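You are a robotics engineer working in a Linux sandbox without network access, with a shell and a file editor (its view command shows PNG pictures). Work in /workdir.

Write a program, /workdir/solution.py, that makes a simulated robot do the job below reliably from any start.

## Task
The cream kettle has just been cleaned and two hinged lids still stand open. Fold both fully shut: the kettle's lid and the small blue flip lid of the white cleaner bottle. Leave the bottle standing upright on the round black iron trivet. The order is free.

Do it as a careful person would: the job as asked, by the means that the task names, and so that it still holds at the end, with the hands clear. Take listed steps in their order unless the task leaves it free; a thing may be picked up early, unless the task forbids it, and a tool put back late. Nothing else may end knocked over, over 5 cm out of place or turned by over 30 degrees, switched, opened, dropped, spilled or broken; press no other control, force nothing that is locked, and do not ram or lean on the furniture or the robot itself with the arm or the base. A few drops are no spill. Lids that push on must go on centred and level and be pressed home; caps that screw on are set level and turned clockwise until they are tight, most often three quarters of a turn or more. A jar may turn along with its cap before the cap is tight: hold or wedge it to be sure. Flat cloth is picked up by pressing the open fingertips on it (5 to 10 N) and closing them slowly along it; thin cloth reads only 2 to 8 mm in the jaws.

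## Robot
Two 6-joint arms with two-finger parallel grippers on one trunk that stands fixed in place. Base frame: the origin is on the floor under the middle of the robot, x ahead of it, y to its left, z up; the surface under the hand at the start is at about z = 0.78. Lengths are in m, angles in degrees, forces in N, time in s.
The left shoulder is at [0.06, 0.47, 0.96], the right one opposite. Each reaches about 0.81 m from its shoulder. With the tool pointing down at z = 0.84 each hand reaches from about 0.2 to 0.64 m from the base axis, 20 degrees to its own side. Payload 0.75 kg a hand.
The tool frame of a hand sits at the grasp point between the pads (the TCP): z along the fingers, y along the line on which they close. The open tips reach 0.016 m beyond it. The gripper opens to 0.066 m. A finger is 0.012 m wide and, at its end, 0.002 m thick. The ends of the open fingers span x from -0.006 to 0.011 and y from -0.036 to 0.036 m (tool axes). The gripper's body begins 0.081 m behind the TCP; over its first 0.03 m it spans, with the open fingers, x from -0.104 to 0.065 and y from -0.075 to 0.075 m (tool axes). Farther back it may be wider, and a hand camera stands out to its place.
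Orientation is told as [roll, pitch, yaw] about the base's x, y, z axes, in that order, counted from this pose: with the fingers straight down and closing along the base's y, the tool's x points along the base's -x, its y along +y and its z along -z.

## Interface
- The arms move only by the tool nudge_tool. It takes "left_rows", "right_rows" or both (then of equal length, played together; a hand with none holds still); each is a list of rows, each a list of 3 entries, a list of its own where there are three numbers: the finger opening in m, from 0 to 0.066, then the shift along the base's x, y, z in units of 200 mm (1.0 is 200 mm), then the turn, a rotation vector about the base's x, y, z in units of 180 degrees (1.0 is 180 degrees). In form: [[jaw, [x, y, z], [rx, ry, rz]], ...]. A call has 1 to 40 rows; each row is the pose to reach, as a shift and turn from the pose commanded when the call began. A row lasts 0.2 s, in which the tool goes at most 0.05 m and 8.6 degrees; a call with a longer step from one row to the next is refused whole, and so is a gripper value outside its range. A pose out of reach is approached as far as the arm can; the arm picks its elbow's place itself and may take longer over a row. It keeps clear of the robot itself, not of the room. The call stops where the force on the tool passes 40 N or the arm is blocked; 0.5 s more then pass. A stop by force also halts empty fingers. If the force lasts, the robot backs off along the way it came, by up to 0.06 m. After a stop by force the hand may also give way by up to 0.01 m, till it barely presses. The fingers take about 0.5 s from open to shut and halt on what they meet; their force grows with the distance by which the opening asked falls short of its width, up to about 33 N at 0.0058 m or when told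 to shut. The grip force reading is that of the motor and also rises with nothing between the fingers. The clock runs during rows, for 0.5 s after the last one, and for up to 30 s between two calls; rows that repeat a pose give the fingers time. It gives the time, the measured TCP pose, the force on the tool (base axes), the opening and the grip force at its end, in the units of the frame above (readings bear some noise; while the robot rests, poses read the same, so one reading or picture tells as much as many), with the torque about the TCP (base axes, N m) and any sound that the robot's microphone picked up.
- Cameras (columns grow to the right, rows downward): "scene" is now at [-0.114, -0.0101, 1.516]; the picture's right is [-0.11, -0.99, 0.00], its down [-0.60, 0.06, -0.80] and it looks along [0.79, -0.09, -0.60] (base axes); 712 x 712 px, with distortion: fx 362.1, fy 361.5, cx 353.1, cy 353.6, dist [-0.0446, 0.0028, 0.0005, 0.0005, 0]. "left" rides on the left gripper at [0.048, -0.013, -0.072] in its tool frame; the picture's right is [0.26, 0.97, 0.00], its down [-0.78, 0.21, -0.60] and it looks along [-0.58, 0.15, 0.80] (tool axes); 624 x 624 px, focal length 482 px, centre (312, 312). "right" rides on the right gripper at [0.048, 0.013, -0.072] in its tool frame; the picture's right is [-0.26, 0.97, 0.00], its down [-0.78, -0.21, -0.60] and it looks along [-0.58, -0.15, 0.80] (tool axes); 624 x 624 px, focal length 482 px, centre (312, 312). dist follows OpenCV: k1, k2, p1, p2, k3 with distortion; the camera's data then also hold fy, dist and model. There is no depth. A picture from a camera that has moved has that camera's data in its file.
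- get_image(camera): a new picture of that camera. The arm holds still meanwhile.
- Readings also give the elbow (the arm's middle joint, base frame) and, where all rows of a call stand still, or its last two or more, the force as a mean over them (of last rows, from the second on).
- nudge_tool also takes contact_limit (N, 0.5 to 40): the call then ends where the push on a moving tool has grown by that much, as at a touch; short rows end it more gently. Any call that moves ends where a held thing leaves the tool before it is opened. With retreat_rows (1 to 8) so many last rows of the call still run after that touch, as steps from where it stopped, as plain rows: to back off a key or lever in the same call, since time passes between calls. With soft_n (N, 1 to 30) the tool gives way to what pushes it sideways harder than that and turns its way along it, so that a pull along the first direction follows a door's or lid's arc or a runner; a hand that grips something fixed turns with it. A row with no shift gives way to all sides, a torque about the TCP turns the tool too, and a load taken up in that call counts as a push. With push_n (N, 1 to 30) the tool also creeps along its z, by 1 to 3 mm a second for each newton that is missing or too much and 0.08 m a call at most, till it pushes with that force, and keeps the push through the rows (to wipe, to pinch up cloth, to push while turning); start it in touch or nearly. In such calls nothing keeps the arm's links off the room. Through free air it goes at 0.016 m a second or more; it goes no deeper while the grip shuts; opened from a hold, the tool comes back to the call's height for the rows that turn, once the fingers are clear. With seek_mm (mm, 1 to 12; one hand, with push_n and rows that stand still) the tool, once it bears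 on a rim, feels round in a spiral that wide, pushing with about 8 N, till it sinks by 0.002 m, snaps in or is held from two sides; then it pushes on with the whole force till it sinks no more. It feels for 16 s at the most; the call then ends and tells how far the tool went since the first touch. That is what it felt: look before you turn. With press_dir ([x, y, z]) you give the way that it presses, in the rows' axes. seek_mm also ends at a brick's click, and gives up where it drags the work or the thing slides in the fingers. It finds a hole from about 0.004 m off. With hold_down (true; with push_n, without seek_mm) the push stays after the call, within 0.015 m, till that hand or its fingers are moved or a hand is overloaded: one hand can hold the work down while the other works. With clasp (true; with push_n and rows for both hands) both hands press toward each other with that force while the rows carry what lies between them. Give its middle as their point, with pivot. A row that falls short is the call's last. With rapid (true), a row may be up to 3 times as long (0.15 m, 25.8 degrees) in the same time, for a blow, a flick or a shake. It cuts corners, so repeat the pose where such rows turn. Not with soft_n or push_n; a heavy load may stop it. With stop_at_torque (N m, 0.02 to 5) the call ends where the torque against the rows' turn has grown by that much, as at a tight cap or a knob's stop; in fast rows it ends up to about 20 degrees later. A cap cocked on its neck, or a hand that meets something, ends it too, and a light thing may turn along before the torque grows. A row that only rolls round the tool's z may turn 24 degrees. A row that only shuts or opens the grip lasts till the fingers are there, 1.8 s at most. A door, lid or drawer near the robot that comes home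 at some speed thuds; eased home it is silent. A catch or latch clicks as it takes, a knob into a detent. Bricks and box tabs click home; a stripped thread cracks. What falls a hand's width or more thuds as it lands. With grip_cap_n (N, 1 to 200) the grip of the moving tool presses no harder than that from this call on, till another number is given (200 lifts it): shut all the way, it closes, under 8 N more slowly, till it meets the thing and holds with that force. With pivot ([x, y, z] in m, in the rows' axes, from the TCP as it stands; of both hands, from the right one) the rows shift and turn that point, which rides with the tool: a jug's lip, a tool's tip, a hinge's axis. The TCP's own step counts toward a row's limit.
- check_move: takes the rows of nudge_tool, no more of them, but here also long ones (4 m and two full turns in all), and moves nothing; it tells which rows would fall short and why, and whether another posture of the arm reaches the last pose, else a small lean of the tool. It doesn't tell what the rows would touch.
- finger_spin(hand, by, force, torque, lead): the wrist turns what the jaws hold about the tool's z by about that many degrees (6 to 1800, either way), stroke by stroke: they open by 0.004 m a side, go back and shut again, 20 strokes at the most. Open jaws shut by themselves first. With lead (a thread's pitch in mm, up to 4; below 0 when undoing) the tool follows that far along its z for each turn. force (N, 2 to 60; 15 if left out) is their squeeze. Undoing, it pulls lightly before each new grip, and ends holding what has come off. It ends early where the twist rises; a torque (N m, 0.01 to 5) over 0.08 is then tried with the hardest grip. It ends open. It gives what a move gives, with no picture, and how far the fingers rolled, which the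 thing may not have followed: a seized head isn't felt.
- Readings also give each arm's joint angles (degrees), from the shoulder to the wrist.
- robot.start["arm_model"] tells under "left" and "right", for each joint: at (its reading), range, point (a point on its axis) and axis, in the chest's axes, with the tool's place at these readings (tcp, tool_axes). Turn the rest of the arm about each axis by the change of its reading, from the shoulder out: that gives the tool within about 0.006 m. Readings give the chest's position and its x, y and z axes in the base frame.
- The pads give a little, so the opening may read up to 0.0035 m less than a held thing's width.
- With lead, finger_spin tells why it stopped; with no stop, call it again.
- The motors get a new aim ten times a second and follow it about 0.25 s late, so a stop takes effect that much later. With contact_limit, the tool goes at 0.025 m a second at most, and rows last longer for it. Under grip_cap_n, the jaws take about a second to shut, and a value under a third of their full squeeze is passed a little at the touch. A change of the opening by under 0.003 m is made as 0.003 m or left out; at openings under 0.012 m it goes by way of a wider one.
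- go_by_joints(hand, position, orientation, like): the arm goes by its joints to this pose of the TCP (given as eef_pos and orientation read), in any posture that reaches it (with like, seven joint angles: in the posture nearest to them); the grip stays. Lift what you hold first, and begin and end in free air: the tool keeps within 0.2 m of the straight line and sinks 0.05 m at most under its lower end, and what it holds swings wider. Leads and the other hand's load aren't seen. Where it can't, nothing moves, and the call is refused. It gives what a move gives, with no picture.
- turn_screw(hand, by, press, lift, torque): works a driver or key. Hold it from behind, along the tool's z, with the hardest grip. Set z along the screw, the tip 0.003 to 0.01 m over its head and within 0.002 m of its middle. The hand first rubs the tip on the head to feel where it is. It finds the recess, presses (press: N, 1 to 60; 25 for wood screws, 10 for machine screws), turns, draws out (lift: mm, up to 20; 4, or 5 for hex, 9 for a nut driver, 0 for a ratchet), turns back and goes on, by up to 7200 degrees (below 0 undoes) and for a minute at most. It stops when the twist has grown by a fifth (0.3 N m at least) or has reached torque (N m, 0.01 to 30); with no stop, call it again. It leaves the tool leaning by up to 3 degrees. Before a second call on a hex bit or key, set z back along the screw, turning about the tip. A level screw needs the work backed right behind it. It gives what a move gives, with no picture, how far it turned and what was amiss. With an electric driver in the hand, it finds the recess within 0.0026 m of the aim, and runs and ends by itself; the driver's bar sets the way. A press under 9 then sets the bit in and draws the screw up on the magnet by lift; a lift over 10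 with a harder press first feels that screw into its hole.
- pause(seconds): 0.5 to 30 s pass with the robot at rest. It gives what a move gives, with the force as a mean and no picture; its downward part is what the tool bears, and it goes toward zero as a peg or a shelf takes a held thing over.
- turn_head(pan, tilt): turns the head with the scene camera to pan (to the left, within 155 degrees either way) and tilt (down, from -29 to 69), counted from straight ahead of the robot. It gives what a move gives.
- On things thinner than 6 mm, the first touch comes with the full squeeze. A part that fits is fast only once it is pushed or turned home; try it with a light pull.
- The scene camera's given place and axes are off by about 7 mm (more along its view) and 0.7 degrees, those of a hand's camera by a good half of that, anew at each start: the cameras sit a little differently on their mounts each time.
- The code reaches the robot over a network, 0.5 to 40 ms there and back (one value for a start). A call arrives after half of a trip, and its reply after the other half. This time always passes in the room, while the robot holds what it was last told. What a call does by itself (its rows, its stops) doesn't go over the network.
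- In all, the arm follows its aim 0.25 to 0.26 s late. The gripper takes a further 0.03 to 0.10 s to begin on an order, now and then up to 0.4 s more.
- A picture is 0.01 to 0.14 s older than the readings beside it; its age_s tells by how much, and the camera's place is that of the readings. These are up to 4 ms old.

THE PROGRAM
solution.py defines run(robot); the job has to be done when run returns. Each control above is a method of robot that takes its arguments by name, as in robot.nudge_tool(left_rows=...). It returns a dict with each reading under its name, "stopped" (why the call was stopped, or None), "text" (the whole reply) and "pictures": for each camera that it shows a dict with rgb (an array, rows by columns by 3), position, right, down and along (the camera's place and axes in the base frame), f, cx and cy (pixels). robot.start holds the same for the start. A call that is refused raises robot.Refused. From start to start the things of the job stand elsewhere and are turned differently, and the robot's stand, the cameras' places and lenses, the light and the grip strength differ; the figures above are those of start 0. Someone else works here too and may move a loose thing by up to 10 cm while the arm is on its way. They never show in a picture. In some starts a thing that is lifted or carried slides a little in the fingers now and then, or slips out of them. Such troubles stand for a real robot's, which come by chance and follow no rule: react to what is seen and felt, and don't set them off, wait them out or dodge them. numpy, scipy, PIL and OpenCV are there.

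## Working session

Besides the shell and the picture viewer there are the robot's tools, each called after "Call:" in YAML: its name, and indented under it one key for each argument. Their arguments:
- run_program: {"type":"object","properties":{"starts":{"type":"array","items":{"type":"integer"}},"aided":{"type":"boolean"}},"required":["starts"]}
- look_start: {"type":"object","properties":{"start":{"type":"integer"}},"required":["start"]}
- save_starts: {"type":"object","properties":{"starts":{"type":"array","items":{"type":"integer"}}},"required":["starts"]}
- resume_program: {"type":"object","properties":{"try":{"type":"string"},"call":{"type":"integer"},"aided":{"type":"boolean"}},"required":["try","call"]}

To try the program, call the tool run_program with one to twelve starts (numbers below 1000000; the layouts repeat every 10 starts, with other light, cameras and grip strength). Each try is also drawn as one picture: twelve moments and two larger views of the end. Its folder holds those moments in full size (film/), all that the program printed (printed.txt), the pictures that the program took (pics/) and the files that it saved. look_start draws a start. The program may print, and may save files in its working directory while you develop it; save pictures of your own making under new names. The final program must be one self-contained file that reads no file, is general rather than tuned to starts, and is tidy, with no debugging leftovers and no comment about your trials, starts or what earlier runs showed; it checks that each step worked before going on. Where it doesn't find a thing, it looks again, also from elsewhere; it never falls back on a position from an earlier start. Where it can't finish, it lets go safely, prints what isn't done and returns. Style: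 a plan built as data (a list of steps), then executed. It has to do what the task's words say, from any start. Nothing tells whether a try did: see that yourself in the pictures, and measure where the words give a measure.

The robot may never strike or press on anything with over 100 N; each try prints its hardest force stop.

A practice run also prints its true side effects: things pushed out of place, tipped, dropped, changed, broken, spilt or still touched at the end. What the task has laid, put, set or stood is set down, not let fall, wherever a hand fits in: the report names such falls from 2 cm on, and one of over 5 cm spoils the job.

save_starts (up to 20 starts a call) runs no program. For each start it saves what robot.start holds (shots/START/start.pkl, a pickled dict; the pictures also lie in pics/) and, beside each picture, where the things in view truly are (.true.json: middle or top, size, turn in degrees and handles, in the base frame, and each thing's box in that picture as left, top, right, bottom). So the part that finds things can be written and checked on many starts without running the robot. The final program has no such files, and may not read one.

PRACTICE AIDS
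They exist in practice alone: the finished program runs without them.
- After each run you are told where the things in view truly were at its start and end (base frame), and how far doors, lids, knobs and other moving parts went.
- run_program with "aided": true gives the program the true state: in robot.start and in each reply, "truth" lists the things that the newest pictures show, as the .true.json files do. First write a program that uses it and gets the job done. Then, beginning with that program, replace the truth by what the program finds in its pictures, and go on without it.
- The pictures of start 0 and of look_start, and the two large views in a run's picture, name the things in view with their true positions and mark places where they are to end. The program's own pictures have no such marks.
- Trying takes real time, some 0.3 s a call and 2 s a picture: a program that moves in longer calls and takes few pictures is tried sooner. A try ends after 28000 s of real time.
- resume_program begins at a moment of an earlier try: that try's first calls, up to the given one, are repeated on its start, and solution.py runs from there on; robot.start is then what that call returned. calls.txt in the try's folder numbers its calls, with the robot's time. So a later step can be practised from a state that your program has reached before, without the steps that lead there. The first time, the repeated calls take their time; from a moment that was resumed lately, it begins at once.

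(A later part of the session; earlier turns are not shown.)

Call:
run_program:
  starts: [100,211,322,433,544,655,766,877,988,1099]

```text
start 100: the program ran to its end; ended at 210 s after 83 calls; force stops 0; side effects: none; picture: runs/020_start100/film.png
truly, at the start (base frame, m): kettle lid middle [0.471, 0.177, 1.036], turned to 82.0 degrees (shut 0.0, open 82.0); cream cleaner flip lid middle [0.5, -0.196, 1.002], turned to 120.0 degrees (shut 0.0, open 150.0); cream cleaner middle [0.482, -0.224, 0.883], turned -33.0 degrees; trivet top [0.47, 0.02, 0.798], turned -90.0 degrees; wooden spatula middle [0.33, 0.65, 0.786], turned -90.0 degrees; kettle middle [0.47, 0.198, 0.878], turned -90.0 degrees
truly, at the end (base frame, m): kettle lid middle [0.471, 0.226, 0.979], turned to -0.0 degrees (shut 0.0, open 82.0); cream cleaner flip lid middle [0.462, 0.005, 1.008], turned to -0.0 degrees (shut 0.0, open 150.0); cream cleaner middle [0.463, 0.005, 0.901], turned -14.0 degrees; trivet top [0.47, 0.02, 0.798], turned -90.0 degrees
truly, parts that move: kettle lid turns from 0 (shut) to 82 (open) degrees: 82 at the start, -0 to 82 on the way, -0 at the end; cream cleaner flip lid turns from 0 (shut) to 150 (open) degrees: 120 at the start, -0 to 120 on the way, -0 at the end; kettle switch turns from 0 (shut) to 14 (open) degrees: 0 at the start, 0 to 0 on the way, 0 at the end; hob minus key slides from 0 (shut) to 2 (open) mm: -0 at the start, -0 to -0 on the way, -0 at the end; hob plus key slides from 0 (shut) to 2 (open) mm: -0 at the start, -0 to -0 on the way, -0 at the end; hob power key slides from 0 (shut) to 2 (open) mm: -0 at the start, -0 to -0 on the way, -0 at the end
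The job is done.

start 211: the program ran to its end; ended at 199 s after 81 calls; force stops 0; side effects: none; picture: runs/020_start211/film.png
truly, at the start (base frame, m): kettle lid middle [0.471, 0.127, 1.036], turned to 82.0 degrees (shut 0.0, open 82.0); cream cleaner flip lid middle [0.286, -0.23, 1.002], turned to 120.0 degrees (shut 0.0, open 150.0); cream cleaner middle [0.319, -0.227, 0.883], turned 94.0 degrees; trivet top [0.47, -0.03, 0.798], turned -90.0 degrees; wooden spatula middle [0.33, 0.6, 0.786], turned -90.0 degrees; turner middle [0.33, -0.45, 0.79], turned -90.0 degrees; trivet middle [0.47, -0.03, 0.789], turned -90.0 degrees
truly, at the end (base frame, m): kettle lid middle [0.471, 0.177, 0.979], turned to -0.0 degrees (shut 0.0, open 82.0); cream cleaner flip lid middle [0.472, -0.034, 1.008], turned to -0.0 degrees (shut 0.0, open 150.0); cream cleaner middle [0.472, -0.034, 0.901], turned 93.0 degrees; trivet top [0.47, -0.03, 0.798], turned -90.0 degrees
truly, parts that move: kettle lid turns from 0 (shut) to 82 (open) degrees: 82 at the start, -0 to 82 on the way, -0 at the end; cream cleaner flip lid turns from 0 (shut) to 150 (open) degrees: 120 at the start, -0 to 120 on the way, -0 at the end; kettle switch turns from 0 (shut) to 14 (open) degrees: 0 at the start, 0 to 0 on the way, 0 at the end; hob minus key slides from 0 (shut) to 2 (open) mm: -0 at the start, -0 to -0 on the way, -0 at the end; hob plus key slides from 0 (shut) to 2 (open) mm: -0 at the start, -0 to -0 on the way, -0 at the end; hob power key slides from 0 (shut) to 2 (open) mm: -0 at the start, -0 to -0 on the way, -0 at the end
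The job is done.

start 322: the program ran to its end; ended at 252 s after 105 calls; force stops 0; side effects: none; picture: runs/020_start322/film.png
truly, at the start (base frame, m): kettle lid middle [0.471, 0.077, 1.036], turned to 82.0 degrees (shut 0.0, open 82.0); cream cleaner flip lid middle [0.466, -0.327, 1.002], turned to 120.0 degrees (shut 0.0, open 150.0); cream cleaner middle [0.482, -0.297, 0.883], turned 152.0 degrees; trivet top [0.456, -0.131, 0.798], turned 6.0 degrees; wooden spatula middle [0.33, 0.55, 0.786], turned -90.0 degrees; trivet middle [0.456, -0.131, 0.789], turned 6.0 degrees
truly, at the end (base frame, m): kettle lid middle [0.471, 0.126, 0.979], turned to -0.0 degrees (shut 0.0, open 82.0); cream cleaner flip lid middle [0.453, -0.126, 1.008], turned to -0.0 degrees (shut 0.0, open 150.0); cream cleaner middle [0.453, -0.127, 0.901], turned 166.0 degrees; trivet top [0.456, -0.131, 0.798], turned 6.0 degrees
truly, parts that move: kettle lid turns from 0 (shut) to 82 (open) degrees: 82 at the start, -0 to 82 on the way, -0 at the end; cream cleaner flip lid turns from 0 (shut) to 150 (open) degrees: 120 at the start, -0 to 120 on the way, -0 at the end; kettle switch turns from 0 (shut) to 14 (open) degrees: 0 at the start, 0 to 0 on the way, 0 at the end; hob minus key slides from 0 (shut) to 2 (open) mm: -0 at the start, -0 to -0 on the way, -0 at the end; hob power key slides from 0 (shut) to 2 (open) mm: -0 at the start, -0 to -0 on the way, -0 at the end; hob plus key slides from 0 (shut) to 2 (open) mm: -0 at the start, -0 to -0 on the way, -0 at the end
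Setback in seeing that the bottle stands on the trivet: the right hand was stopped: stopped in row 4 (right hand): the held thing left the tool; the commanded pose is now the measured one.
The job is done.

start 433: the program ran to its end; ended at 204 s after 82 calls; force stops 0; side effects: none; picture: runs/020_start433/film.png
truly, at the start (base frame, m): kettle lid middle [0.471, 0.177, 1.036], turned to 82.0 degrees (shut 0.0, open 82.0); cream cleaner flip lid middle [0.427, -0.172, 1.002], turned to 120.0 degrees (shut 0.0, open 150.0); cream cleaner middle [0.455, -0.191, 0.883], turned 55.0 degrees; trivet top [0.47, 0.02, 0.798], turned -90.0 degrees; kettle switch middle [0.373, 0.174, 0.802], turned to 0.0 degrees (shut 0.0, open 14.0); kettle middle [0.47, 0.198, 0.878], turned -90.0 degrees; trivet middle [0.47, 0.02, 0.789], turned -90.0 degrees
truly, at the end (base frame, m): kettle lid middle [0.471, 0.226, 0.979], turned to -0.0 degrees (shut 0.0, open 82.0); cream cleaner flip lid middle [0.474, 0.009, 1.008], turned to -0.0 degrees (shut 0.0, open 150.0); cream cleaner middle [0.473, 0.009, 0.901], turned 70.0 degrees; trivet top [0.47, 0.02, 0.798], turned -90.0 degrees
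truly, parts that move: kettle lid turns from 0 (shut) to 82 (open) degrees: 82 at the start, -0 to 82 on the way, -0 at the end; cream cleaner flip lid turns from 0 (shut) to 150 (open) degrees: 120 at the start, -0 to 120 on the way, -0 at the end; kettle switch turns from 0 (shut) to 14 (open) degrees: 0 at the start, 0 to 0 on the way, 0 at the end; hob minus key slides from 0 (shut) to 2 (open) mm: -0 at the start, -0 to -0 on the way, -0 at the end; hob plus key slides from 0 (shut) to 2 (open) mm: -0 at the start, -0 to -0 on the way, -0 at the end; hob power key slides from 0 (shut) to 2 (open) mm: -0 at the start, -0 to -0 on the way, -0 at the end
The job is done.

start 544: the program ran to its end; ended at 210 s after 85 calls; force stops 0; side effects: none; picture: runs/020_start544/film.png
truly, at the start (base frame, m): kettle lid middle [0.521, 0.127, 1.036], turned to 82.0 degrees (shut 0.0, open 82.0); cream cleaner flip lid middle [0.394, -0.186, 1.002], turned to 120.0 degrees (shut 0.0, open 150.0); cream cleaner middle [0.366, -0.204, 0.883], turned -57.0 degrees; trivet top [0.52, -0.03, 0.798], turned -90.0 degrees; wooden spatula middle [0.38, 0.6, 0.786], turned -90.0 degrees
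truly, at the end (base frame, m): kettle lid middle [0.521, 0.177, 0.979], turned to -0.0 degrees (shut 0.0, open 82.0); cream cleaner flip lid middle [0.508, -0.043, 1.008], turned to -0.0 degrees (shut 0.0, open 150.0); cream cleaner middle [0.508, -0.043, 0.901], turned -55.0 degrees; trivet top [0.52, -0.03, 0.798], turned -90.0 degrees
truly, parts that move: kettle lid turns from 0 (shut) to 82 (open) degrees: 82 at the start, -0 to 82 on the way, -0 at the end; cream cleaner flip lid turns from 0 (shut) to 150 (open) degrees: 120 at the start, -0 to 120 on the way, -0 at the end; kettle switch turns from 0 (shut) to 14 (open) degrees: 0 at the start, 0 to 0 on the way, 0 at the end; hob minus key slides from 0 (shut) to 2 (open) mm: -0 at the start, -0 to -0 on the way, -0 at the end; hob plus key slides from 0 (shut) to 2 (open) mm: -0 at the start, -0 to -0 on the way, -0 at the end; hob power key slides from 0 (shut) to 2 (open) mm: -0 at the start, -0 to -0 on the way, -0 at the end
The job is done.

start 655: the program ran to its end; ended at 249 s after 105 calls; force stops 0; side effects: none; picture: runs/020_start655/film.png
truly, at the start (base frame, m): kettle lid middle [0.471, 0.177, 1.036], turned to 82.0 degrees (shut 0.0, open 82.0); cream cleaner flip lid middle [0.488, -0.168, 1.002], turned to 120.0 degrees (shut 0.0, open 150.0); cream cleaner middle [0.475, -0.137, 0.883], turned -157.0 degrees; trivet top [0.47, 0.02, 0.798], turned -90.0 degrees; wooden spatula middle [0.33, 0.65, 0.786], turned -90.0 degrees; trivet middle [0.47, 0.02, 0.789], turned -90.0 degrees
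truly, at the end (base frame, m): kettle lid middle [0.471, 0.226, 0.979], turned to -0.0 degrees (shut 0.0, open 82.0); cream cleaner flip lid middle [0.463, 0.01, 1.008], turned to 0.0 degrees (shut 0.0, open 150.0); cream cleaner middle [0.463, 0.01, 0.901], turned -149.0 degrees; trivet top [0.47, 0.02, 0.798], turned -90.0 degrees
truly, parts that move: kettle lid turns from 0 (shut) to 82 (open) degrees: 82 at the start, -0 to 82 on the way, -0 at the end; cream cleaner flip lid turns from 0 (shut) to 150 (open) degrees: 120 at the start, -0 to 120 on the way, 0 at the end; kettle switch turns from 0 (shut) to 14 (open) degrees: 0 at the start, 0 to 0 on the way, 0 at the end; hob minus key slides from 0 (shut) to 2 (open) mm: -0 at the start, -0 to -0 on the way, -0 at the end; hob plus key slides from 0 (shut) to 2 (open) mm: -0 at the start, -0 to -0 on the way, -0 at the end; hob power key slides from 0 (shut) to 2 (open) mm: -0 at the start, -0 to -0 on the way, -0 at the end
Setback in seeing that the bottle stands on the trivet: the right hand was stopped: stopped in row 5 (right hand): the held thing left the tool; the commanded pose is now the measured one.
The job is done.

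start 766: the program ran to its end; ended at 199 s after 83 calls; force stops 0; side effects: none; picture: runs/020_start766/film.png
truly, at the start (base frame, m): kettle lid middle [0.471, 0.077, 1.036], turned to 82.0 degrees (shut 0.0, open 82.0); cream cleaner flip lid middle [0.321, -0.259, 1.002], turned to 120.0 degrees (shut 0.0, open 150.0); cream cleaner middle [0.354, -0.26, 0.883], turned 89.0 degrees; trivet top [0.47, -0.08, 0.798], turned -90.0 degrees; wooden spatula middle [0.33, 0.55, 0.786], turned -90.0 degrees; turner middle [0.33, -0.5, 0.79], turned -90.0 degrees; trivet middle [0.47, -0.08, 0.789], turned -90.0 degrees
truly, at the end (base frame, m): kettle lid middle [0.471, 0.126, 0.979], turned to -0.0 degrees (shut 0.0, open 82.0); cream cleaner flip lid middle [0.464, -0.091, 1.008], turned to -0.0 degrees (shut 0.0, open 150.0); cream cleaner middle [0.463, -0.091, 0.901], turned 92.0 degrees; trivet top [0.47, -0.08, 0.798], turned -90.0 degrees
truly, parts that move: kettle lid turns from 0 (shut) to 82 (open) degrees: 82 at the start, -0 to 82 on the way, -0 at the end; cream cleaner flip lid turns from 0 (shut) to 150 (open) degrees: 120 at the start, -0 to 120 on the way, -0 at the end; kettle switch turns from 0 (shut) to 14 (open) degrees: 0 at the start, 0 to 0 on the way, 0 at the end; hob power key slides from 0 (shut) to 2 (open) mm: -0 at the start, -0 to -0 on the way, -0 at the end; hob plus key slides from 0 (shut) to 2 (open) mm: -0 at the start, -0 to -0 on the way, -0 at the end; hob minus key slides from 0 (shut) to 2 (open) mm: -0 at the start, -0 to -0 on the way, -0 at the end
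The job is done.

start 877: the program ran to its end; ended at 204 s after 83 calls; force stops 0; side effects: none; picture: runs/020_start877/film.png
truly, at the start (base frame, m): kettle lid middle [0.471, 0.077, 1.036], turned to 82.0 degrees (shut 0.0, open 82.0); cream cleaner flip lid middle [0.408, -0.263, 1.002], turned to 120.0 degrees (shut 0.0, open 150.0); cream cleaner middle [0.441, -0.268, 0.883], turned 82.0 degrees; trivet top [0.47, -0.08, 0.798], turned -90.0 degrees; wooden spatula middle [0.33, 0.55, 0.786], turned -90.0 degrees; turner middle [0.33, -0.5, 0.79], turned -90.0 degrees; trivet middle [0.47, -0.08, 0.789], turned -90.0 degrees
truly, at the end (base frame, m): kettle lid middle [0.471, 0.126, 0.979], turned to -0.0 degrees (shut 0.0, open 82.0); cream cleaner flip lid middle [0.46, -0.089, 1.008], turned to -0.0 degrees (shut 0.0, open 150.0); cream cleaner middle [0.46, -0.089, 0.901], turned 97.0 degrees; trivet top [0.47, -0.08, 0.798], turned -90.0 degrees
truly, parts that move: kettle lid turns from 0 (shut) to 82 (open) degrees: 82 at the start, -0 to 82 on the way, -0 at the end; cream cleaner flip lid turns from 0 (shut) to 150 (open) degrees: 120 at the start, -0 to 120 on the way, -0 at the end; kettle switch turns from 0 (shut) to 14 (open) degrees: 0 at the start, 0 to 0 on the way, 0 at the end; hob power key slides from 0 (shut) to 2 (open) mm: -0 at the start, -0 to -0 on the way, -0 at the end; hob plus key slides from 0 (shut) to 2 (open) mm: -0 at the start, -0 to -0 on the way, -0 at the end; hob minus key slides from 0 (shut) to 2 (open) mm: -0 at the start, -0 to -0 on the way, -0 at the end
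The job is done.

start 988: the program ran to its end; ended at 204 s after 84 calls; force stops 0; side effects: none; picture: runs/020_start988/film.png
truly, at the start (base frame, m): kettle lid middle [0.521, 0.177, 1.036], turned to 82.0 degrees (shut 0.0, open 82.0); cream cleaner flip lid middle [0.468, -0.151, 1.002], turned to 120.0 degrees (shut 0.0, open 150.0); cream cleaner middle [0.5, -0.16, 0.883], turned 74.0 degrees; trivet top [0.52, 0.02, 0.798], turned -90.0 degrees; wooden spatula middle [0.38, 0.65, 0.786], turned -90.0 degrees
truly, at the end (base frame, m): kettle lid middle [0.521, 0.227, 0.979], turned to -0.0 degrees (shut 0.0, open 82.0); cream cleaner flip lid middle [0.518, 0.011, 1.008], turned to -0.0 degrees (shut 0.0, open 150.0); cream cleaner middle [0.518, 0.012, 0.901], turned 55.0 degrees; trivet top [0.52, 0.02, 0.798], turned -90.0 degrees
truly, parts that move: kettle lid turns from 0 (shut) to 82 (open) degrees: 82 at the start, -0 to 82 on the way, -0 at the end; cream cleaner flip lid turns from 0 (shut) to 150 (open) degrees: 120 at the start, -0 to 120 on the way, -0 at the end; kettle switch turns from 0 (shut) to 14 (open) degrees: 0 at the start, 0 to 0 on the way, 0 at the end; hob minus key slides from 0 (shut) to 2 (open) mm: -0 at the start, -0 to -0 on the way, -0 at the end; hob plus key slides from 0 (shut) to 2 (open) mm: -0 at the start, -0 to -0 on the way, -0 at the end; hob power key slides from 0 (shut) to 2 (open) mm: -0 at the start, -0 to -0 on the way, -0 at the end
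The job is done.

start 1099: the program ran to its end; ended at 203 s after 85 calls; force stops 0; side effects: none; picture: runs/020_start1099/film.png
truly, at the start (base frame, m): kettle lid middle [0.471, 0.177, 1.036], turned to 82.0 degrees (shut 0.0, open 82.0); cream cleaner flip lid middle [0.412, -0.179, 1.002], turned to 120.0 degrees (shut 0.0, open 150.0); cream cleaner middle [0.445, -0.173, 0.883], turned 100.0 degrees; trivet top [0.47, 0.02, 0.798], turned -90.0 degrees; wooden spatula middle [0.33, 0.65, 0.786], turned -90.0 degrees; trivet middle [0.47, 0.02, 0.789], turned -90.0 degrees
truly, at the end (base frame, m): kettle lid middle [0.471, 0.227, 0.979], turned to -0.0 degrees (shut 0.0, open 82.0); cream cleaner flip lid middle [0.468, 0.013, 1.008], turned to -0.0 degrees (shut 0.0, open 150.0); cream cleaner middle [0.468, 0.013, 0.901], turned 114.0 degrees; trivet top [0.47, 0.02, 0.798], turned -90.0 degrees
truly, parts that move: kettle lid turns from 0 (shut) to 82 (open) degrees: 82 at the start, -0 to 82 on the way, -0 at the end; cream cleaner flip lid turns from 0 (shut) to 150 (open) degrees: 120 at the start, -0 to 120 on the way, -0 at the end; kettle switch turns from 0 (shut) to 14 (open) degrees: 0 at the start, 0 to 0 on the way, 0 at the end; hob minus key slides from 0 (shut) to 2 (open) mm: -0 at the start, -0 to -0 on the way, -0 at the end; hob plus key slides from 0 (shut) to 2 (open) mm: -0 at the start, -0 to -0 on the way, -0 at the end; hob power key slides from 0 (shut) to 2 (open) mm: -0 at the start, -0 to -0 on the way, -0 at the end
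The job is done.
```

View /workdir/runs/020_start322/film.png

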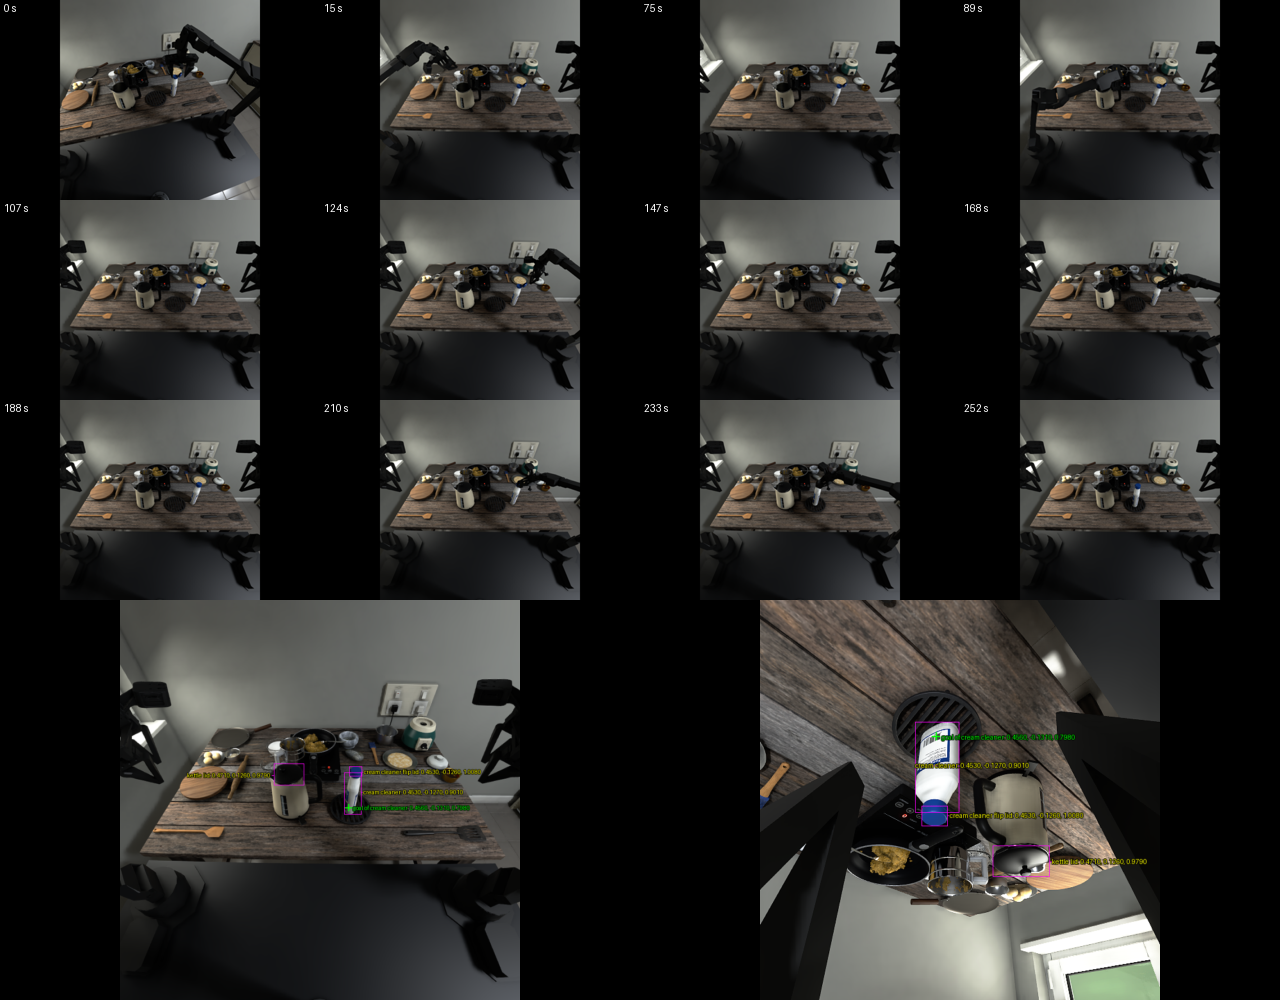

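```bash
cd /workdir/runs; for r in 322 655; do echo == $r; sed -n '58,80p' 020_start$r/calls.txt | cut -c1-170; ls 020_start$r/pics | grep png | tr '\n' ' '; echo; done
```

```text
== 322
58 167.7 s nudge_tool
59 167.7 s get_image
60 168.4 s get_image
61 171.1 s nudge_tool
62 174.3 s nudge_tool
63 175.6 s nudge_tool
64 176.9 s nudge_tool
65 178.3 s nudge_tool
66 180.6 s nudge_tool
67 182.6 s nudge_tool
68 185.0 s nudge_tool
69 188.1 s nudge_tool
70 188.2 s get_image
71 189.1 s get_image
72 190.1 s get_image
73 204.9 s nudge_tool
74 205.0 s get_image
75 205.7 s get_image
76 208.6 s nudge_tool
77 208.7 s get_image
78 209.6 s get_image
79 212.6 s nudge_tool
80 213.6 s nudge_tool
000_left.png 000_right.png 000_scene.png 005_scene.png 006_left.png 007_right.png 010_left.png 012_left.png 015_left.png 019_right.png 021_right.png 024_right.png 031_left.png 032_scene.png 039_left.png 040_scene.png 047_scene.png 048_left.png 049_right.png 052_right.png 053_scene.png 056_right.png 057_scene.png 065_scene.png 066_left.png 067_right.png 070_right.png 071_scene.png 073_right.png 074_scene.png 086_scene.png 087_left.png 088_right.png 091_right.png 092_scene.png 094_right.png 095_scene.png 106_right.png 107_scene.png 109_right.png 110_scene.png 111_scene.png 112_left.png 122_scene.png 123_left.png 124_right.png 
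== 655
58 164.9 s nudge_tool
59 164.9 s get_image
60 165.7 s get_image
61 168.4 s nudge_tool
62 171.5 s nudge_tool
63 172.8 s nudge_tool
64 174.1 s nudge_tool
65 175.4 s nudge_tool
66 177.7 s nudge_tool
67 179.6 s nudge_tool
68 181.9 s nudge_tool
69 185.2 s nudge_tool
70 185.2 s get_image
71 186.2 s get_image
72 187.2 s get_image
73 201.9 s nudge_tool
74 201.9 s get_image
75 202.7 s get_image
76 205.7 s nudge_tool
77 205.7 s get_image
78 206.7 s get_image
79 209.7 s nudge_tool
80 210.6 s nudge_tool
000_left.png 000_right.png 000_scene.png 005_scene.png 006_left.png 007_right.png 010_left.png 012_left.png 015_left.png 019_right.png 021_right.png 024_right.png 028_left.png 029_scene.png 036_left.png 037_scene.png 044_scene.png 045_left.png 046_right.png 049_right.png 050_scene.png 056_right.png 057_scene.png 065_scene.png 066_left.png 067_right.png 070_right.png 071_scene.png 073_right.png 074_scene.png 086_scene.png 087_left.png 088_right.png 091_right.png 092_scene.png 094_right.png 095_scene.png 105_right.png 106_scene.png 108_right.png 109_scene.png 110_scene.png 111_left.png 122_scene.png 123_left.png 124_right.png 
```

Call:
run_program:
  starts: [20010,30121,40232,50343,60454,70565,80676,90787,100898,110909,120018,130124]

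```text
start 20010: the program ran to its end; ended at 218 s after 82 calls; force stops 0; side effects: none; picture: runs/021_start20010/film.png
truly, at the start (base frame, m): kettle lid middle [0.471, 0.177, 1.036], turned to 82.0 degrees (shut 0.0, open 82.0); cream cleaner flip lid middle [0.5, -0.196, 1.002], turned to 120.0 degrees (shut 0.0, open 150.0); cream cleaner middle [0.482, -0.224, 0.883], turned -33.0 degrees; trivet top [0.47, 0.02, 0.798], turned -90.0 degrees; wooden spatula middle [0.33, 0.65, 0.786], turned -90.0 degrees
truly, at the end (base frame, m): kettle lid middle [0.471, 0.227, 0.979], turned to -0.0 degrees (shut 0.0, open 82.0); cream cleaner flip lid middle [0.463, 0.008, 1.008], turned to -0.0 degrees (shut 0.0, open 150.0); cream cleaner middle [0.463, 0.008, 0.901], turned -13.0 degrees; trivet top [0.47, 0.02, 0.798], turned -90.0 degrees
truly, parts that move: kettle lid turns from 0 (shut) to 82 (open) degrees: 82 at the start, -0 to 82 on the way, -0 at the end; cream cleaner flip lid turns from 0 (shut) to 150 (open) degrees: 120 at the start, -0 to 120 on the way, -0 at the end; kettle switch turns from 0 (shut) to 14 (open) degrees: 0 at the start, 0 to 0 on the way, 0 at the end; hob minus key slides from 0 (shut) to 2 (open) mm: -0 at the start, -0 to -0 on the way, -0 at the end; hob plus key slides from 0 (shut) to 2 (open) mm: -0 at the start, -0 to -0 on the way, -0 at the end; hob power key slides from 0 (shut) to 2 (open) mm: -0 at the start, -0 to -0 on the way, -0 at the end
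The job is done.

start 30121: the program ran to its end; ended at 213 s after 84 calls; force stops 0; side effects: none; picture: runs/021_start30121/film.png
truly, at the start (base frame, m): kettle lid middle [0.471, 0.127, 1.036], turned to 82.0 degrees (shut 0.0, open 82.0); cream cleaner flip lid middle [0.286, -0.23, 1.002], turned to 120.0 degrees (shut 0.0, open 150.0); cream cleaner middle [0.319, -0.227, 0.883], turned 94.0 degrees; trivet top [0.47, -0.03, 0.798], turned -90.0 degrees; wooden spatula middle [0.33, 0.6, 0.786], turned -90.0 degrees; turner middle [0.33, -0.45, 0.79], turned -90.0 degrees; trivet middle [0.47, -0.03, 0.789], turned -90.0 degrees
truly, at the end (base frame, m): kettle lid middle [0.471, 0.176, 0.979], turned to -0.0 degrees (shut 0.0, open 82.0); cream cleaner flip lid middle [0.474, -0.035, 1.008], turned to -0.0 degrees (shut 0.0, open 150.0); cream cleaner middle [0.474, -0.035, 0.901], turned 93.0 degrees; trivet top [0.47, -0.03, 0.798], turned -90.0 degrees
truly, parts that move: kettle lid turns from 0 (shut) to 82 (open) degrees: 82 at the start, -0 to 82 on the way, -0 at the end; cream cleaner flip lid turns from 0 (shut) to 150 (open) degrees: 120 at the start, -0 to 120 on the way, -0 at the end; kettle switch turns from 0 (shut) to 14 (open) degrees: 0 at the start, 0 to 0 on the way, 0 at the end; hob minus key slides from 0 (shut) to 2 (open) mm: -0 at the start, -0 to -0 on the way, -0 at the end; hob power key slides from 0 (shut) to 2 (open) mm: -0 at the start, -0 to -0 on the way, -0 at the end; hob plus key slides from 0 (shut) to 2 (open) mm: -0 at the start, -0 to -0 on the way, -0 at the end
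The job is done.

start 40232: the program ran to its end; ended at 293 s after 100 calls; force stops 0; side effects: none; picture: runs/021_start40232/film.png
truly, at the start (base frame, m): kettle lid middle [0.471, 0.077, 1.036], turned to 82.0 degrees (shut 0.0, open 82.0); cream cleaner flip lid middle [0.466, -0.326, 1.002], turned to 120.0 degrees (shut 0.0, open 150.0); cream cleaner middle [0.482, -0.297, 0.883], turned 152.0 degrees; trivet top [0.456, -0.131, 0.798], turned 6.0 degrees; wooden spatula middle [0.33, 0.55, 0.786], turned -90.0 degrees; trivet middle [0.456, -0.131, 0.789], turned 6.0 degrees
truly, at the end (base frame, m): kettle lid middle [0.471, 0.127, 0.979], turned to -0.0 degrees (shut 0.0, open 82.0); cream cleaner flip lid middle [0.449, -0.127, 1.008], turned to -0.0 degrees (shut 0.0, open 150.0); cream cleaner middle [0.448, -0.127, 0.901], turned 164.0 degrees; trivet top [0.456, -0.131, 0.798], turned 6.0 degrees
truly, parts that move: kettle lid turns from 0 (shut) to 82 (open) degrees: 82 at the start, -0 to 82 on the way, -0 at the end; cream cleaner flip lid turns from 0 (shut) to 150 (open) degrees: 120 at the start, -0 to 120 on the way, -0 at the end; kettle switch turns from 0 (shut) to 14 (open) degrees: 0 at the start, 0 to 0 on the way, 0 at the end; hob minus key slides from 0 (shut) to 2 (open) mm: -0 at the start, -0 to -0 on the way, -0 at the end; hob power key slides from 0 (shut) to 2 (open) mm: -0 at the start, -0 to -0 on the way, -0 at the end; hob plus key slides from 0 (shut) to 2 (open) mm: -0 at the start, -0 to -0 on the way, -0 at the end
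Setback in seeing that the bottle stands on the trivet: the right hand was stopped: stopped in row 8 (right hand): the held thing left the tool; the commanded pose is now the measured one.
The job is done.

start 50343: the program ran to its end; ended at 240 s after 82 calls; force stops 0; side effects: none; picture: runs/021_start50343/film.png
truly, at the start (base frame, m): kettle lid middle [0.471, 0.177, 1.036], turned to 82.0 degrees (shut 0.0, open 82.0); cream cleaner flip lid middle [0.428, -0.172, 1.002], turned to 120.0 degrees (shut 0.0, open 150.0); cream cleaner middle [0.455, -0.191, 0.883], turned 55.0 degrees; trivet top [0.47, 0.02, 0.798], turned -90.0 degrees; kettle switch middle [0.373, 0.175, 0.802], turned to 0.0 degrees (shut 0.0, open 14.0); kettle middle [0.47, 0.199, 0.878], turned -90.0 degrees; trivet middle [0.47, 0.02, 0.789], turned -90.0 degrees
truly, at the end (base frame, m): kettle lid middle [0.471, 0.227, 0.979], turned to -0.0 degrees (shut 0.0, open 82.0); cream cleaner flip lid middle [0.47, 0.014, 1.008], turned to -0.0 degrees (shut 0.0, open 150.0); cream cleaner middle [0.47, 0.014, 0.901], turned 70.0 degrees; trivet top [0.47, 0.02, 0.798], turned -90.0 degrees
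truly, parts that move: kettle lid turns from 0 (shut) to 82 (open) degrees: 82 at the start, -0 to 82 on the way, -0 at the end; cream cleaner flip lid turns from 0 (shut) to 150 (open) degrees: 120 at the start, -0 to 120 on the way, -0 at the end; kettle switch turns from 0 (shut) to 14 (open) degrees: 0 at the start, 0 to 0 on the way, 0 at the end; hob minus key slides from 0 (shut) to 2 (open) mm: -0 at the start, -0 to -0 on the way, -0 at the end; hob plus key slides from 0 (shut) to 2 (open) mm: -0 at the start, -0 to -0 on the way, -0 at the end; hob power key slides from 0 (shut) to 2 (open) mm: -0 at the start, -0 to -0 on the way, -0 at the end
The job is done.

start 60454: the program ran to its end; ended at 259 s after 82 calls; force stops 0; side effects: none; picture: runs/021_start60454/film.png
truly, at the start (base frame, m): kettle lid middle [0.521, 0.127, 1.036], turned to 82.0 degrees (shut 0.0, open 82.0); cream cleaner flip lid middle [0.394, -0.186, 1.002], turned to 120.0 degrees (shut 0.0, open 150.0); cream cleaner middle [0.366, -0.204, 0.883], turned -57.0 degrees; trivet top [0.52, -0.03, 0.798], turned -90.0 degrees; wooden spatula middle [0.38, 0.6, 0.786], turned -90.0 degrees
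truly, at the end (base frame, m): kettle lid middle [0.521, 0.176, 0.979], turned to -0.0 degrees (shut 0.0, open 82.0); cream cleaner flip lid middle [0.515, -0.04, 1.008], turned to -0.0 degrees (shut 0.0, open 150.0); cream cleaner middle [0.515, -0.039, 0.901], turned -55.0 degrees; trivet top [0.52, -0.03, 0.798], turned -90.0 degrees
truly, parts that move: kettle lid turns from 0 (shut) to 82 (open) degrees: 82 at the start, -0 to 82 on the way, -0 at the end; cream cleaner flip lid turns from 0 (shut) to 150 (open) degrees: 120 at the start, -0 to 120 on the way, -0 at the end; kettle switch turns from 0 (shut) to 14 (open) degrees: 0 at the start, 0 to 0 on the way, 0 at the end; hob minus key slides from 0 (shut) to 2 (open) mm: -0 at the start, -0 to -0 on the way, -0 at the end; hob plus key slides from 0 (shut) to 2 (open) mm: -0 at the start, -0 to -0 on the way, -0 at the end; hob power key slides from 0 (shut) to 2 (open) mm: -0 at the start, -0 to -0 on the way, -0 at the end
The job is done.

start 70565: the program ran to its end; ended at 252 s after 86 calls; force stops 0; side effects: none; picture: runs/021_start70565/film.png
truly, at the start (base frame, m): kettle lid middle [0.471, 0.177, 1.036], turned to 82.0 degrees (shut 0.0, open 82.0); cream cleaner flip lid middle [0.488, -0.168, 1.002], turned to 120.0 degrees (shut 0.0, open 150.0); cream cleaner middle [0.475, -0.137, 0.883], turned -157.0 degrees; trivet top [0.47, 0.02, 0.798], turned -90.0 degrees; wooden spatula middle [0.33, 0.65, 0.786], turned -90.0 degrees; trivet middle [0.47, 0.02, 0.789], turned -90.0 degrees
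truly, at the end (base frame, m): kettle lid middle [0.471, 0.226, 0.979], turned to -0.0 degrees (shut 0.0, open 82.0); cream cleaner flip lid middle [0.465, 0.01, 1.008], turned to -0.0 degrees (shut 0.0, open 150.0); cream cleaner middle [0.465, 0.01, 0.901], turned -145.0 degrees; trivet top [0.47, 0.02, 0.798], turned -90.0 degrees
truly, parts that move: kettle lid turns from 0 (shut) to 82 (open) degrees: 82 at the start, -0 to 82 on the way, -0 at the end; cream cleaner flip lid turns from 0 (shut) to 150 (open) degrees: 120 at the start, -0 to 120 on the way, -0 at the end; kettle switch turns from 0 (shut) to 14 (open) degrees: 0 at the start, 0 to 0 on the way, 0 at the end; hob minus key slides from 0 (shut) to 2 (open) mm: -0 at the start, -0 to -0 on the way, -0 at the end; hob plus key slides from 0 (shut) to 2 (open) mm: -0 at the start, -0 to -0 on the way, -0 at the end; hob power key slides from 0 (shut) to 2 (open) mm: -0 at the start, -0 to -0 on the way, -0 at the end
The job is done.

start 80676: the program ran to its end; ended at 261 s after 82 calls; force stops 0; side effects: none; picture: runs/021_start80676/film.png
truly, at the start (base frame, m): kettle lid middle [0.471, 0.077, 1.036], turned to 82.0 degrees (shut 0.0, open 82.0); cream cleaner flip lid middle [0.321, -0.259, 1.002], turned to 120.0 degrees (shut 0.0, open 150.0); cream cleaner middle [0.354, -0.26, 0.883], turned 89.0 degrees; trivet top [0.47, -0.08, 0.798], turned -90.0 degrees; wooden spatula middle [0.33, 0.55, 0.786], turned -90.0 degrees
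truly, at the end (base frame, m): kettle lid middle [0.471, 0.127, 0.979], turned to -0.0 degrees (shut 0.0, open 82.0); cream cleaner flip lid middle [0.464, -0.088, 1.008], turned to -0.0 degrees (shut 0.0, open 150.0); cream cleaner middle [0.464, -0.088, 0.901], turned 95.0 degrees; trivet top [0.47, -0.08, 0.798], turned -90.0 degrees
truly, parts that move: kettle lid turns from 0 (shut) to 82 (open) degrees: 82 at the start, -0 to 82 on the way, -0 at the end; cream cleaner flip lid turns from 0 (shut) to 150 (open) degrees: 120 at the start, -0 to 120 on the way, -0 at the end; kettle switch turns from 0 (shut) to 14 (open) degrees: 0 at the start, 0 to 0 on the way, 0 at the end; hob minus key slides from 0 (shut) to 2 (open) mm: -0 at the start, -0 to -0 on the way, -0 at the end; hob power key slides from 0 (shut) to 2 (open) mm: -0 at the start, -0 to -0 on the way, -0 at the end; hob plus key slides from 0 (shut) to 2 (open) mm: -0 at the start, -0 to -0 on the way, -0 at the end
The job is done.

start 90787: the program did not end by itself; ended at 206 s after 79 calls; force stops 0; side effects: none; picture: runs/021_start90787/film.png
truly, at the start (base frame, m): kettle lid middle [0.471, 0.077, 1.036], turned to 82.0 degrees (shut 0.0, open 82.0); cream cleaner flip lid middle [0.408, -0.263, 1.002], turned to 120.0 degrees (shut 0.0, open 150.0); cream cleaner middle [0.441, -0.268, 0.883], turned 82.0 degrees; trivet top [0.47, -0.08, 0.798], turned -90.0 degrees; wooden spatula middle [0.33, 0.55, 0.786], turned -90.0 degrees; trivet middle [0.47, -0.08, 0.789], turned -90.0 degrees; kettle switch middle [0.373, 0.074, 0.802], turned to 0.0 degrees (shut 0.0, open 14.0)
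truly, at the end (base frame, m): kettle lid middle [0.471, 0.126, 0.979], turned to -0.0 degrees (shut 0.0, open 82.0); cream cleaner flip lid middle [0.467, -0.09, 1.008], turned to -0.0 degrees (shut 0.0, open 150.0); cream cleaner middle [0.466, -0.09, 0.901], turned 97.0 degrees; trivet top [0.47, -0.08, 0.798], turned -90.0 degrees
truly, parts that move: kettle lid turns from 0 (shut) to 82 (open) degrees: 82 at the start, -0 to 82 on the way, -0 at the end; cream cleaner flip lid turns from 0 (shut) to 150 (open) degrees: 120 at the start, -0 to 120 on the way, -0 at the end; kettle switch turns from 0 (shut) to 14 (open) degrees: 0 at the start, 0 to 0 on the way, 0 at the end; hob power key slides from 0 (shut) to 2 (open) mm: -0 at the start, -0 to -0 on the way, -0 at the end; hob plus key slides from 0 (shut) to 2 (open) mm: -0 at the start, -0 to -0 on the way, -0 at the end; hob minus key slides from 0 (shut) to 2 (open) mm: -0 at the start, -0 to -0 on the way, -0 at the end

start 100898: the program ran to its end; ended at 251 s after 81 calls; force stops 0; side effects: none; picture: runs/021_start100898/film.png
truly, at the start (base frame, m): kettle lid middle [0.521, 0.177, 1.036], turned to 82.0 degrees (shut 0.0, open 82.0); cream cleaner flip lid middle [0.468, -0.151, 1.002], turned to 120.0 degrees (shut 0.0, open 150.0); cream cleaner middle [0.5, -0.16, 0.883], turned 74.0 degrees; trivet top [0.52, 0.02, 0.798], turned -90.0 degrees; wooden spatula middle [0.38, 0.65, 0.786], turned -90.0 degrees
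truly, at the end (base frame, m): kettle lid middle [0.521, 0.227, 0.979], turned to -0.0 degrees (shut 0.0, open 82.0); cream cleaner flip lid middle [0.514, 0.004, 1.008], turned to -0.0 degrees (shut 0.0, open 150.0); cream cleaner middle [0.514, 0.005, 0.901], turned 51.0 degrees; trivet top [0.52, 0.02, 0.798], turned -90.0 degrees
truly, parts that move: kettle lid turns from 0 (shut) to 82 (open) degrees: 82 at the start, -0 to 82 on the way, -0 at the end; cream cleaner flip lid turns from 0 (shut) to 150 (open) degrees: 120 at the start, -0 to 120 on the way, -0 at the end; kettle switch turns from 0 (shut) to 14 (open) degrees: 0 at the start, 0 to 0 on the way, 0 at the end; hob minus key slides from 0 (shut) to 2 (open) mm: -0 at the start, -0 to -0 on the way, -0 at the end; hob plus key slides from 0 (shut) to 2 (open) mm: -0 at the start, -0 to -0 on the way, -0 at the end; hob power key slides from 0 (shut) to 2 (open) mm: -0 at the start, -0 to -0 on the way, -0 at the end
The job is done.

start 110909: the program ran to its end; ended at 244 s after 82 calls; force stops 0; side effects: none; picture: runs/021_start110909/film.png
truly, at the start (base frame, m): kettle lid middle [0.471, 0.177, 1.036], turned to 82.0 degrees (shut 0.0, open 82.0); cream cleaner flip lid middle [0.412, -0.179, 1.002], turned to 120.0 degrees (shut 0.0, open 150.0); cream cleaner middle [0.445, -0.173, 0.883], turned 100.0 degrees; trivet top [0.47, 0.02, 0.798], turned -90.0 degrees; wooden spatula middle [0.33, 0.65, 0.786], turned -90.0 degrees; trivet middle [0.47, 0.02, 0.789], turned -90.0 degrees
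truly, at the end (base frame, m): kettle lid middle [0.471, 0.227, 0.979], turned to -0.0 degrees (shut 0.0, open 82.0); cream cleaner flip lid middle [0.47, 0.015, 1.008], turned to -0.0 degrees (shut 0.0, open 150.0); cream cleaner middle [0.47, 0.015, 0.901], turned 114.0 degrees; trivet top [0.47, 0.02, 0.798], turned -90.0 degrees
truly, parts that move: kettle lid turns from 0 (shut) to 82 (open) degrees: 82 at the start, -0 to 82 on the way, -0 at the end; cream cleaner flip lid turns from 0 (shut) to 150 (open) degrees: 120 at the start, -0 to 120 on the way, -0 at the end; kettle switch turns from 0 (shut) to 14 (open) degrees: 0 at the start, 0 to 0 on the way, 0 at the end; hob minus key slides from 0 (shut) to 2 (open) mm: -0 at the start, -0 to -0 on the way, -0 at the end; hob plus key slides from 0 (shut) to 2 (open) mm: -0 at the start, -0 to -0 on the way, -0 at the end; hob power key slides from 0 (shut) to 2 (open) mm: -0 at the start, -0 to -0 on the way, -0 at the end
The job is done.

start 120018: the program ran to its end; ended at 264 s after 80 calls; force stops 0; side effects: none; picture: runs/021_start120018/film.png
truly, at the start (base frame, m): kettle lid middle [0.521, 0.177, 1.036], turned to 82.0 degrees (shut 0.0, open 82.0); cream cleaner flip lid middle [0.468, -0.151, 1.002], turned to 120.0 degrees (shut 0.0, open 150.0); cream cleaner middle [0.5, -0.16, 0.883], turned 74.0 degrees; trivet top [0.52, 0.02, 0.798], turned -90.0 degrees; wooden spatula middle [0.38, 0.65, 0.786], turned -90.0 degrees
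truly, at the end (base frame, m): kettle lid middle [0.521, 0.226, 0.979], turned to -0.0 degrees (shut 0.0, open 82.0); cream cleaner flip lid middle [0.513, 0.006, 1.008], turned to -0.0 degrees (shut 0.0, open 150.0); cream cleaner middle [0.513, 0.007, 0.901], turned 51.0 degrees; trivet top [0.52, 0.02, 0.798], turned -90.0 degrees
truly, parts that move: kettle lid turns from 0 (shut) to 82 (open) degrees: 82 at the start, -0 to 82 on the way, -0 at the end; cream cleaner flip lid turns from 0 (shut) to 150 (open) degrees: 120 at the start, -0 to 120 on the way, -0 at the end; kettle switch turns from 0 (shut) to 14 (open) degrees: 0 at the start, 0 to 0 on the way, 0 at the end; hob minus key slides from 0 (shut) to 2 (open) mm: -0 at the start, -0 to -0 on the way, -0 at the end; hob plus key slides from 0 (shut) to 2 (open) mm: -0 at the start, -0 to -0 on the way, -0 at the end; hob power key slides from 0 (shut) to 2 (open) mm: -0 at the start, -0 to -0 on the way, -0 at the end
The job is done.

start 130124: the program ran to its end; ended at 253 s after 83 calls; force stops 0; side effects: none; picture: runs/021_start130124/film.png
truly, at the start (base frame, m): kettle lid middle [0.521, 0.127, 1.036], turned to 82.0 degrees (shut 0.0, open 82.0); cream cleaner flip lid middle [0.394, -0.186, 1.002], turned to 120.0 degrees (shut 0.0, open 150.0); cream cleaner middle [0.366, -0.204, 0.883], turned -57.0 degrees; trivet top [0.52, -0.03, 0.798], turned -90.0 degrees; wooden spatula middle [0.38, 0.6, 0.786], turned -90.0 degrees
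truly, at the end (base frame, m): kettle lid middle [0.521, 0.176, 0.979], turned to -0.0 degrees (shut 0.0, open 82.0); cream cleaner flip lid middle [0.509, -0.04, 1.008], turned to -0.0 degrees (shut 0.0, open 150.0); cream cleaner middle [0.51, -0.04, 0.901], turned -54.0 degrees; trivet top [0.52, -0.03, 0.798], turned -90.0 degrees
truly, parts that move: kettle lid turns from 0 (shut) to 82 (open) degrees: 82 at the start, -0 to 82 on the way, -0 at the end; cream cleaner flip lid turns from 0 (shut) to 150 (open) degrees: 120 at the start, -0 to 120 on the way, -0 at the end; kettle switch turns from 0 (shut) to 14 (open) degrees: 0 at the start, 0 to 0 on the way, 0 at the end; hob minus key slides from 0 (shut) to 2 (open) mm: -0 at the start, -0 to -0 on the way, -0 at the end; hob plus key slides from 0 (shut) to 2 (open) mm: -0 at the start, -0 to -0 on the way, -0 at the end; hob power key slides from 0 (shut) to 2 (open) mm: -0 at the start, -0 to -0 on the way, -0 at the end
The job is done.
```

```bash
cd /workdir/runs/021_start90787; ls -la . ; cat printed.txt; tail -8 calls.txt; ls -la --time-style=full-iso pics | tail -8; for d in ../021_*; do echo $d $(stat -c %y $d/film.png | cut -c12-19) $(stat -c %y $d/solution.py | cut -c12-19); done; free -m; nproc; cat /sys/fs/cgroup/memory.max /sys/fs/cgroup/memory.events /sys/fs/cgroup/memory.peak 2>/dev/null; dmesg 2>/dev/null | tail -5
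```

```text
total 1016
drwxr-xr-x  4 agent agent   4096 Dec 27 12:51 .
drwxr-xr-x 95 agent agent   4096 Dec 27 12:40 ..
-rw-r--r--  1 agent agent   1656 Jan  1  1970 calls.txt
drwxr-xr-x  2 agent agent   4096 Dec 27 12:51 film
-rw-r--r--  1 agent agent 951596 Jan  1  1970 film.png
drwxr-xr-x  2 agent agent   4096 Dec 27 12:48 pics
-rw-r--r--  1 agent agent      0 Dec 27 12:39 printed.txt
-rw-r--r--  1 agent agent  62403 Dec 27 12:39 solution.py
72 193.8 s nudge_tool
73 194.7 s nudge_tool
74 195.7 s nudge_tool
75 196.6 s nudge_tool
76 198.8 s nudge_tool
77 200.3 s nudge_tool
78 202.7 s nudge_tool
79 206.2 s nudge_tool
-rw-r--r-- 1 agent agent    199 1970-01-01 00:00:00.000000000 +0000 083_right.json
-rw-r--r-- 1 agent agent 421475 1970-01-01 00:00:00.000000000 +0000 083_right.png
-rw-r--r-- 1 agent agent    274 1970-01-01 00:00:00.000000000 +0000 084_scene.json
-rw-r--r-- 1 agent agent 774263 1970-01-01 00:00:00.000000000 +0000 084_scene.png
-rw-r--r-- 1 agent agent    274 1970-01-01 00:00:00.000000000 +0000 085_scene.json
-rw-r--r-- 1 agent agent 774316 1970-01-01 00:00:00.000000000 +0000 085_scene.png
-rw-r--r-- 1 agent agent    198 1970-01-01 00:00:00.000000000 +0000 086_left.json
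-rw-r--r-- 1 agent agent 575310 1970-01-01 00:00:00.000000000 +0000 086_left.png
../021_start100898 00:00:00 12:40:49
../021_start110909 00:00:00 12:39:57
../021_start120018 00:00:00 12:40:43
../021_start130124 00:00:00 12:40:04
../021_start20010 00:00:00 12:39:06
../021_start30121 00:00:00 12:39:06
../021_start40232 00:00:00 12:39:06
../021_start50343 00:00:00 12:40:01
../021_start60454 00:00:00 12:40:08
../021_start70565 00:00:00 12:40:47
../021_start80676 00:00:00 12:40:45
../021_start90787 00:00:00 12:39:07
               total        used        free      shared  buff/cache   available
Mem:            3984         331        3624          13         249        3652
Swap:              0           0           0
2
```

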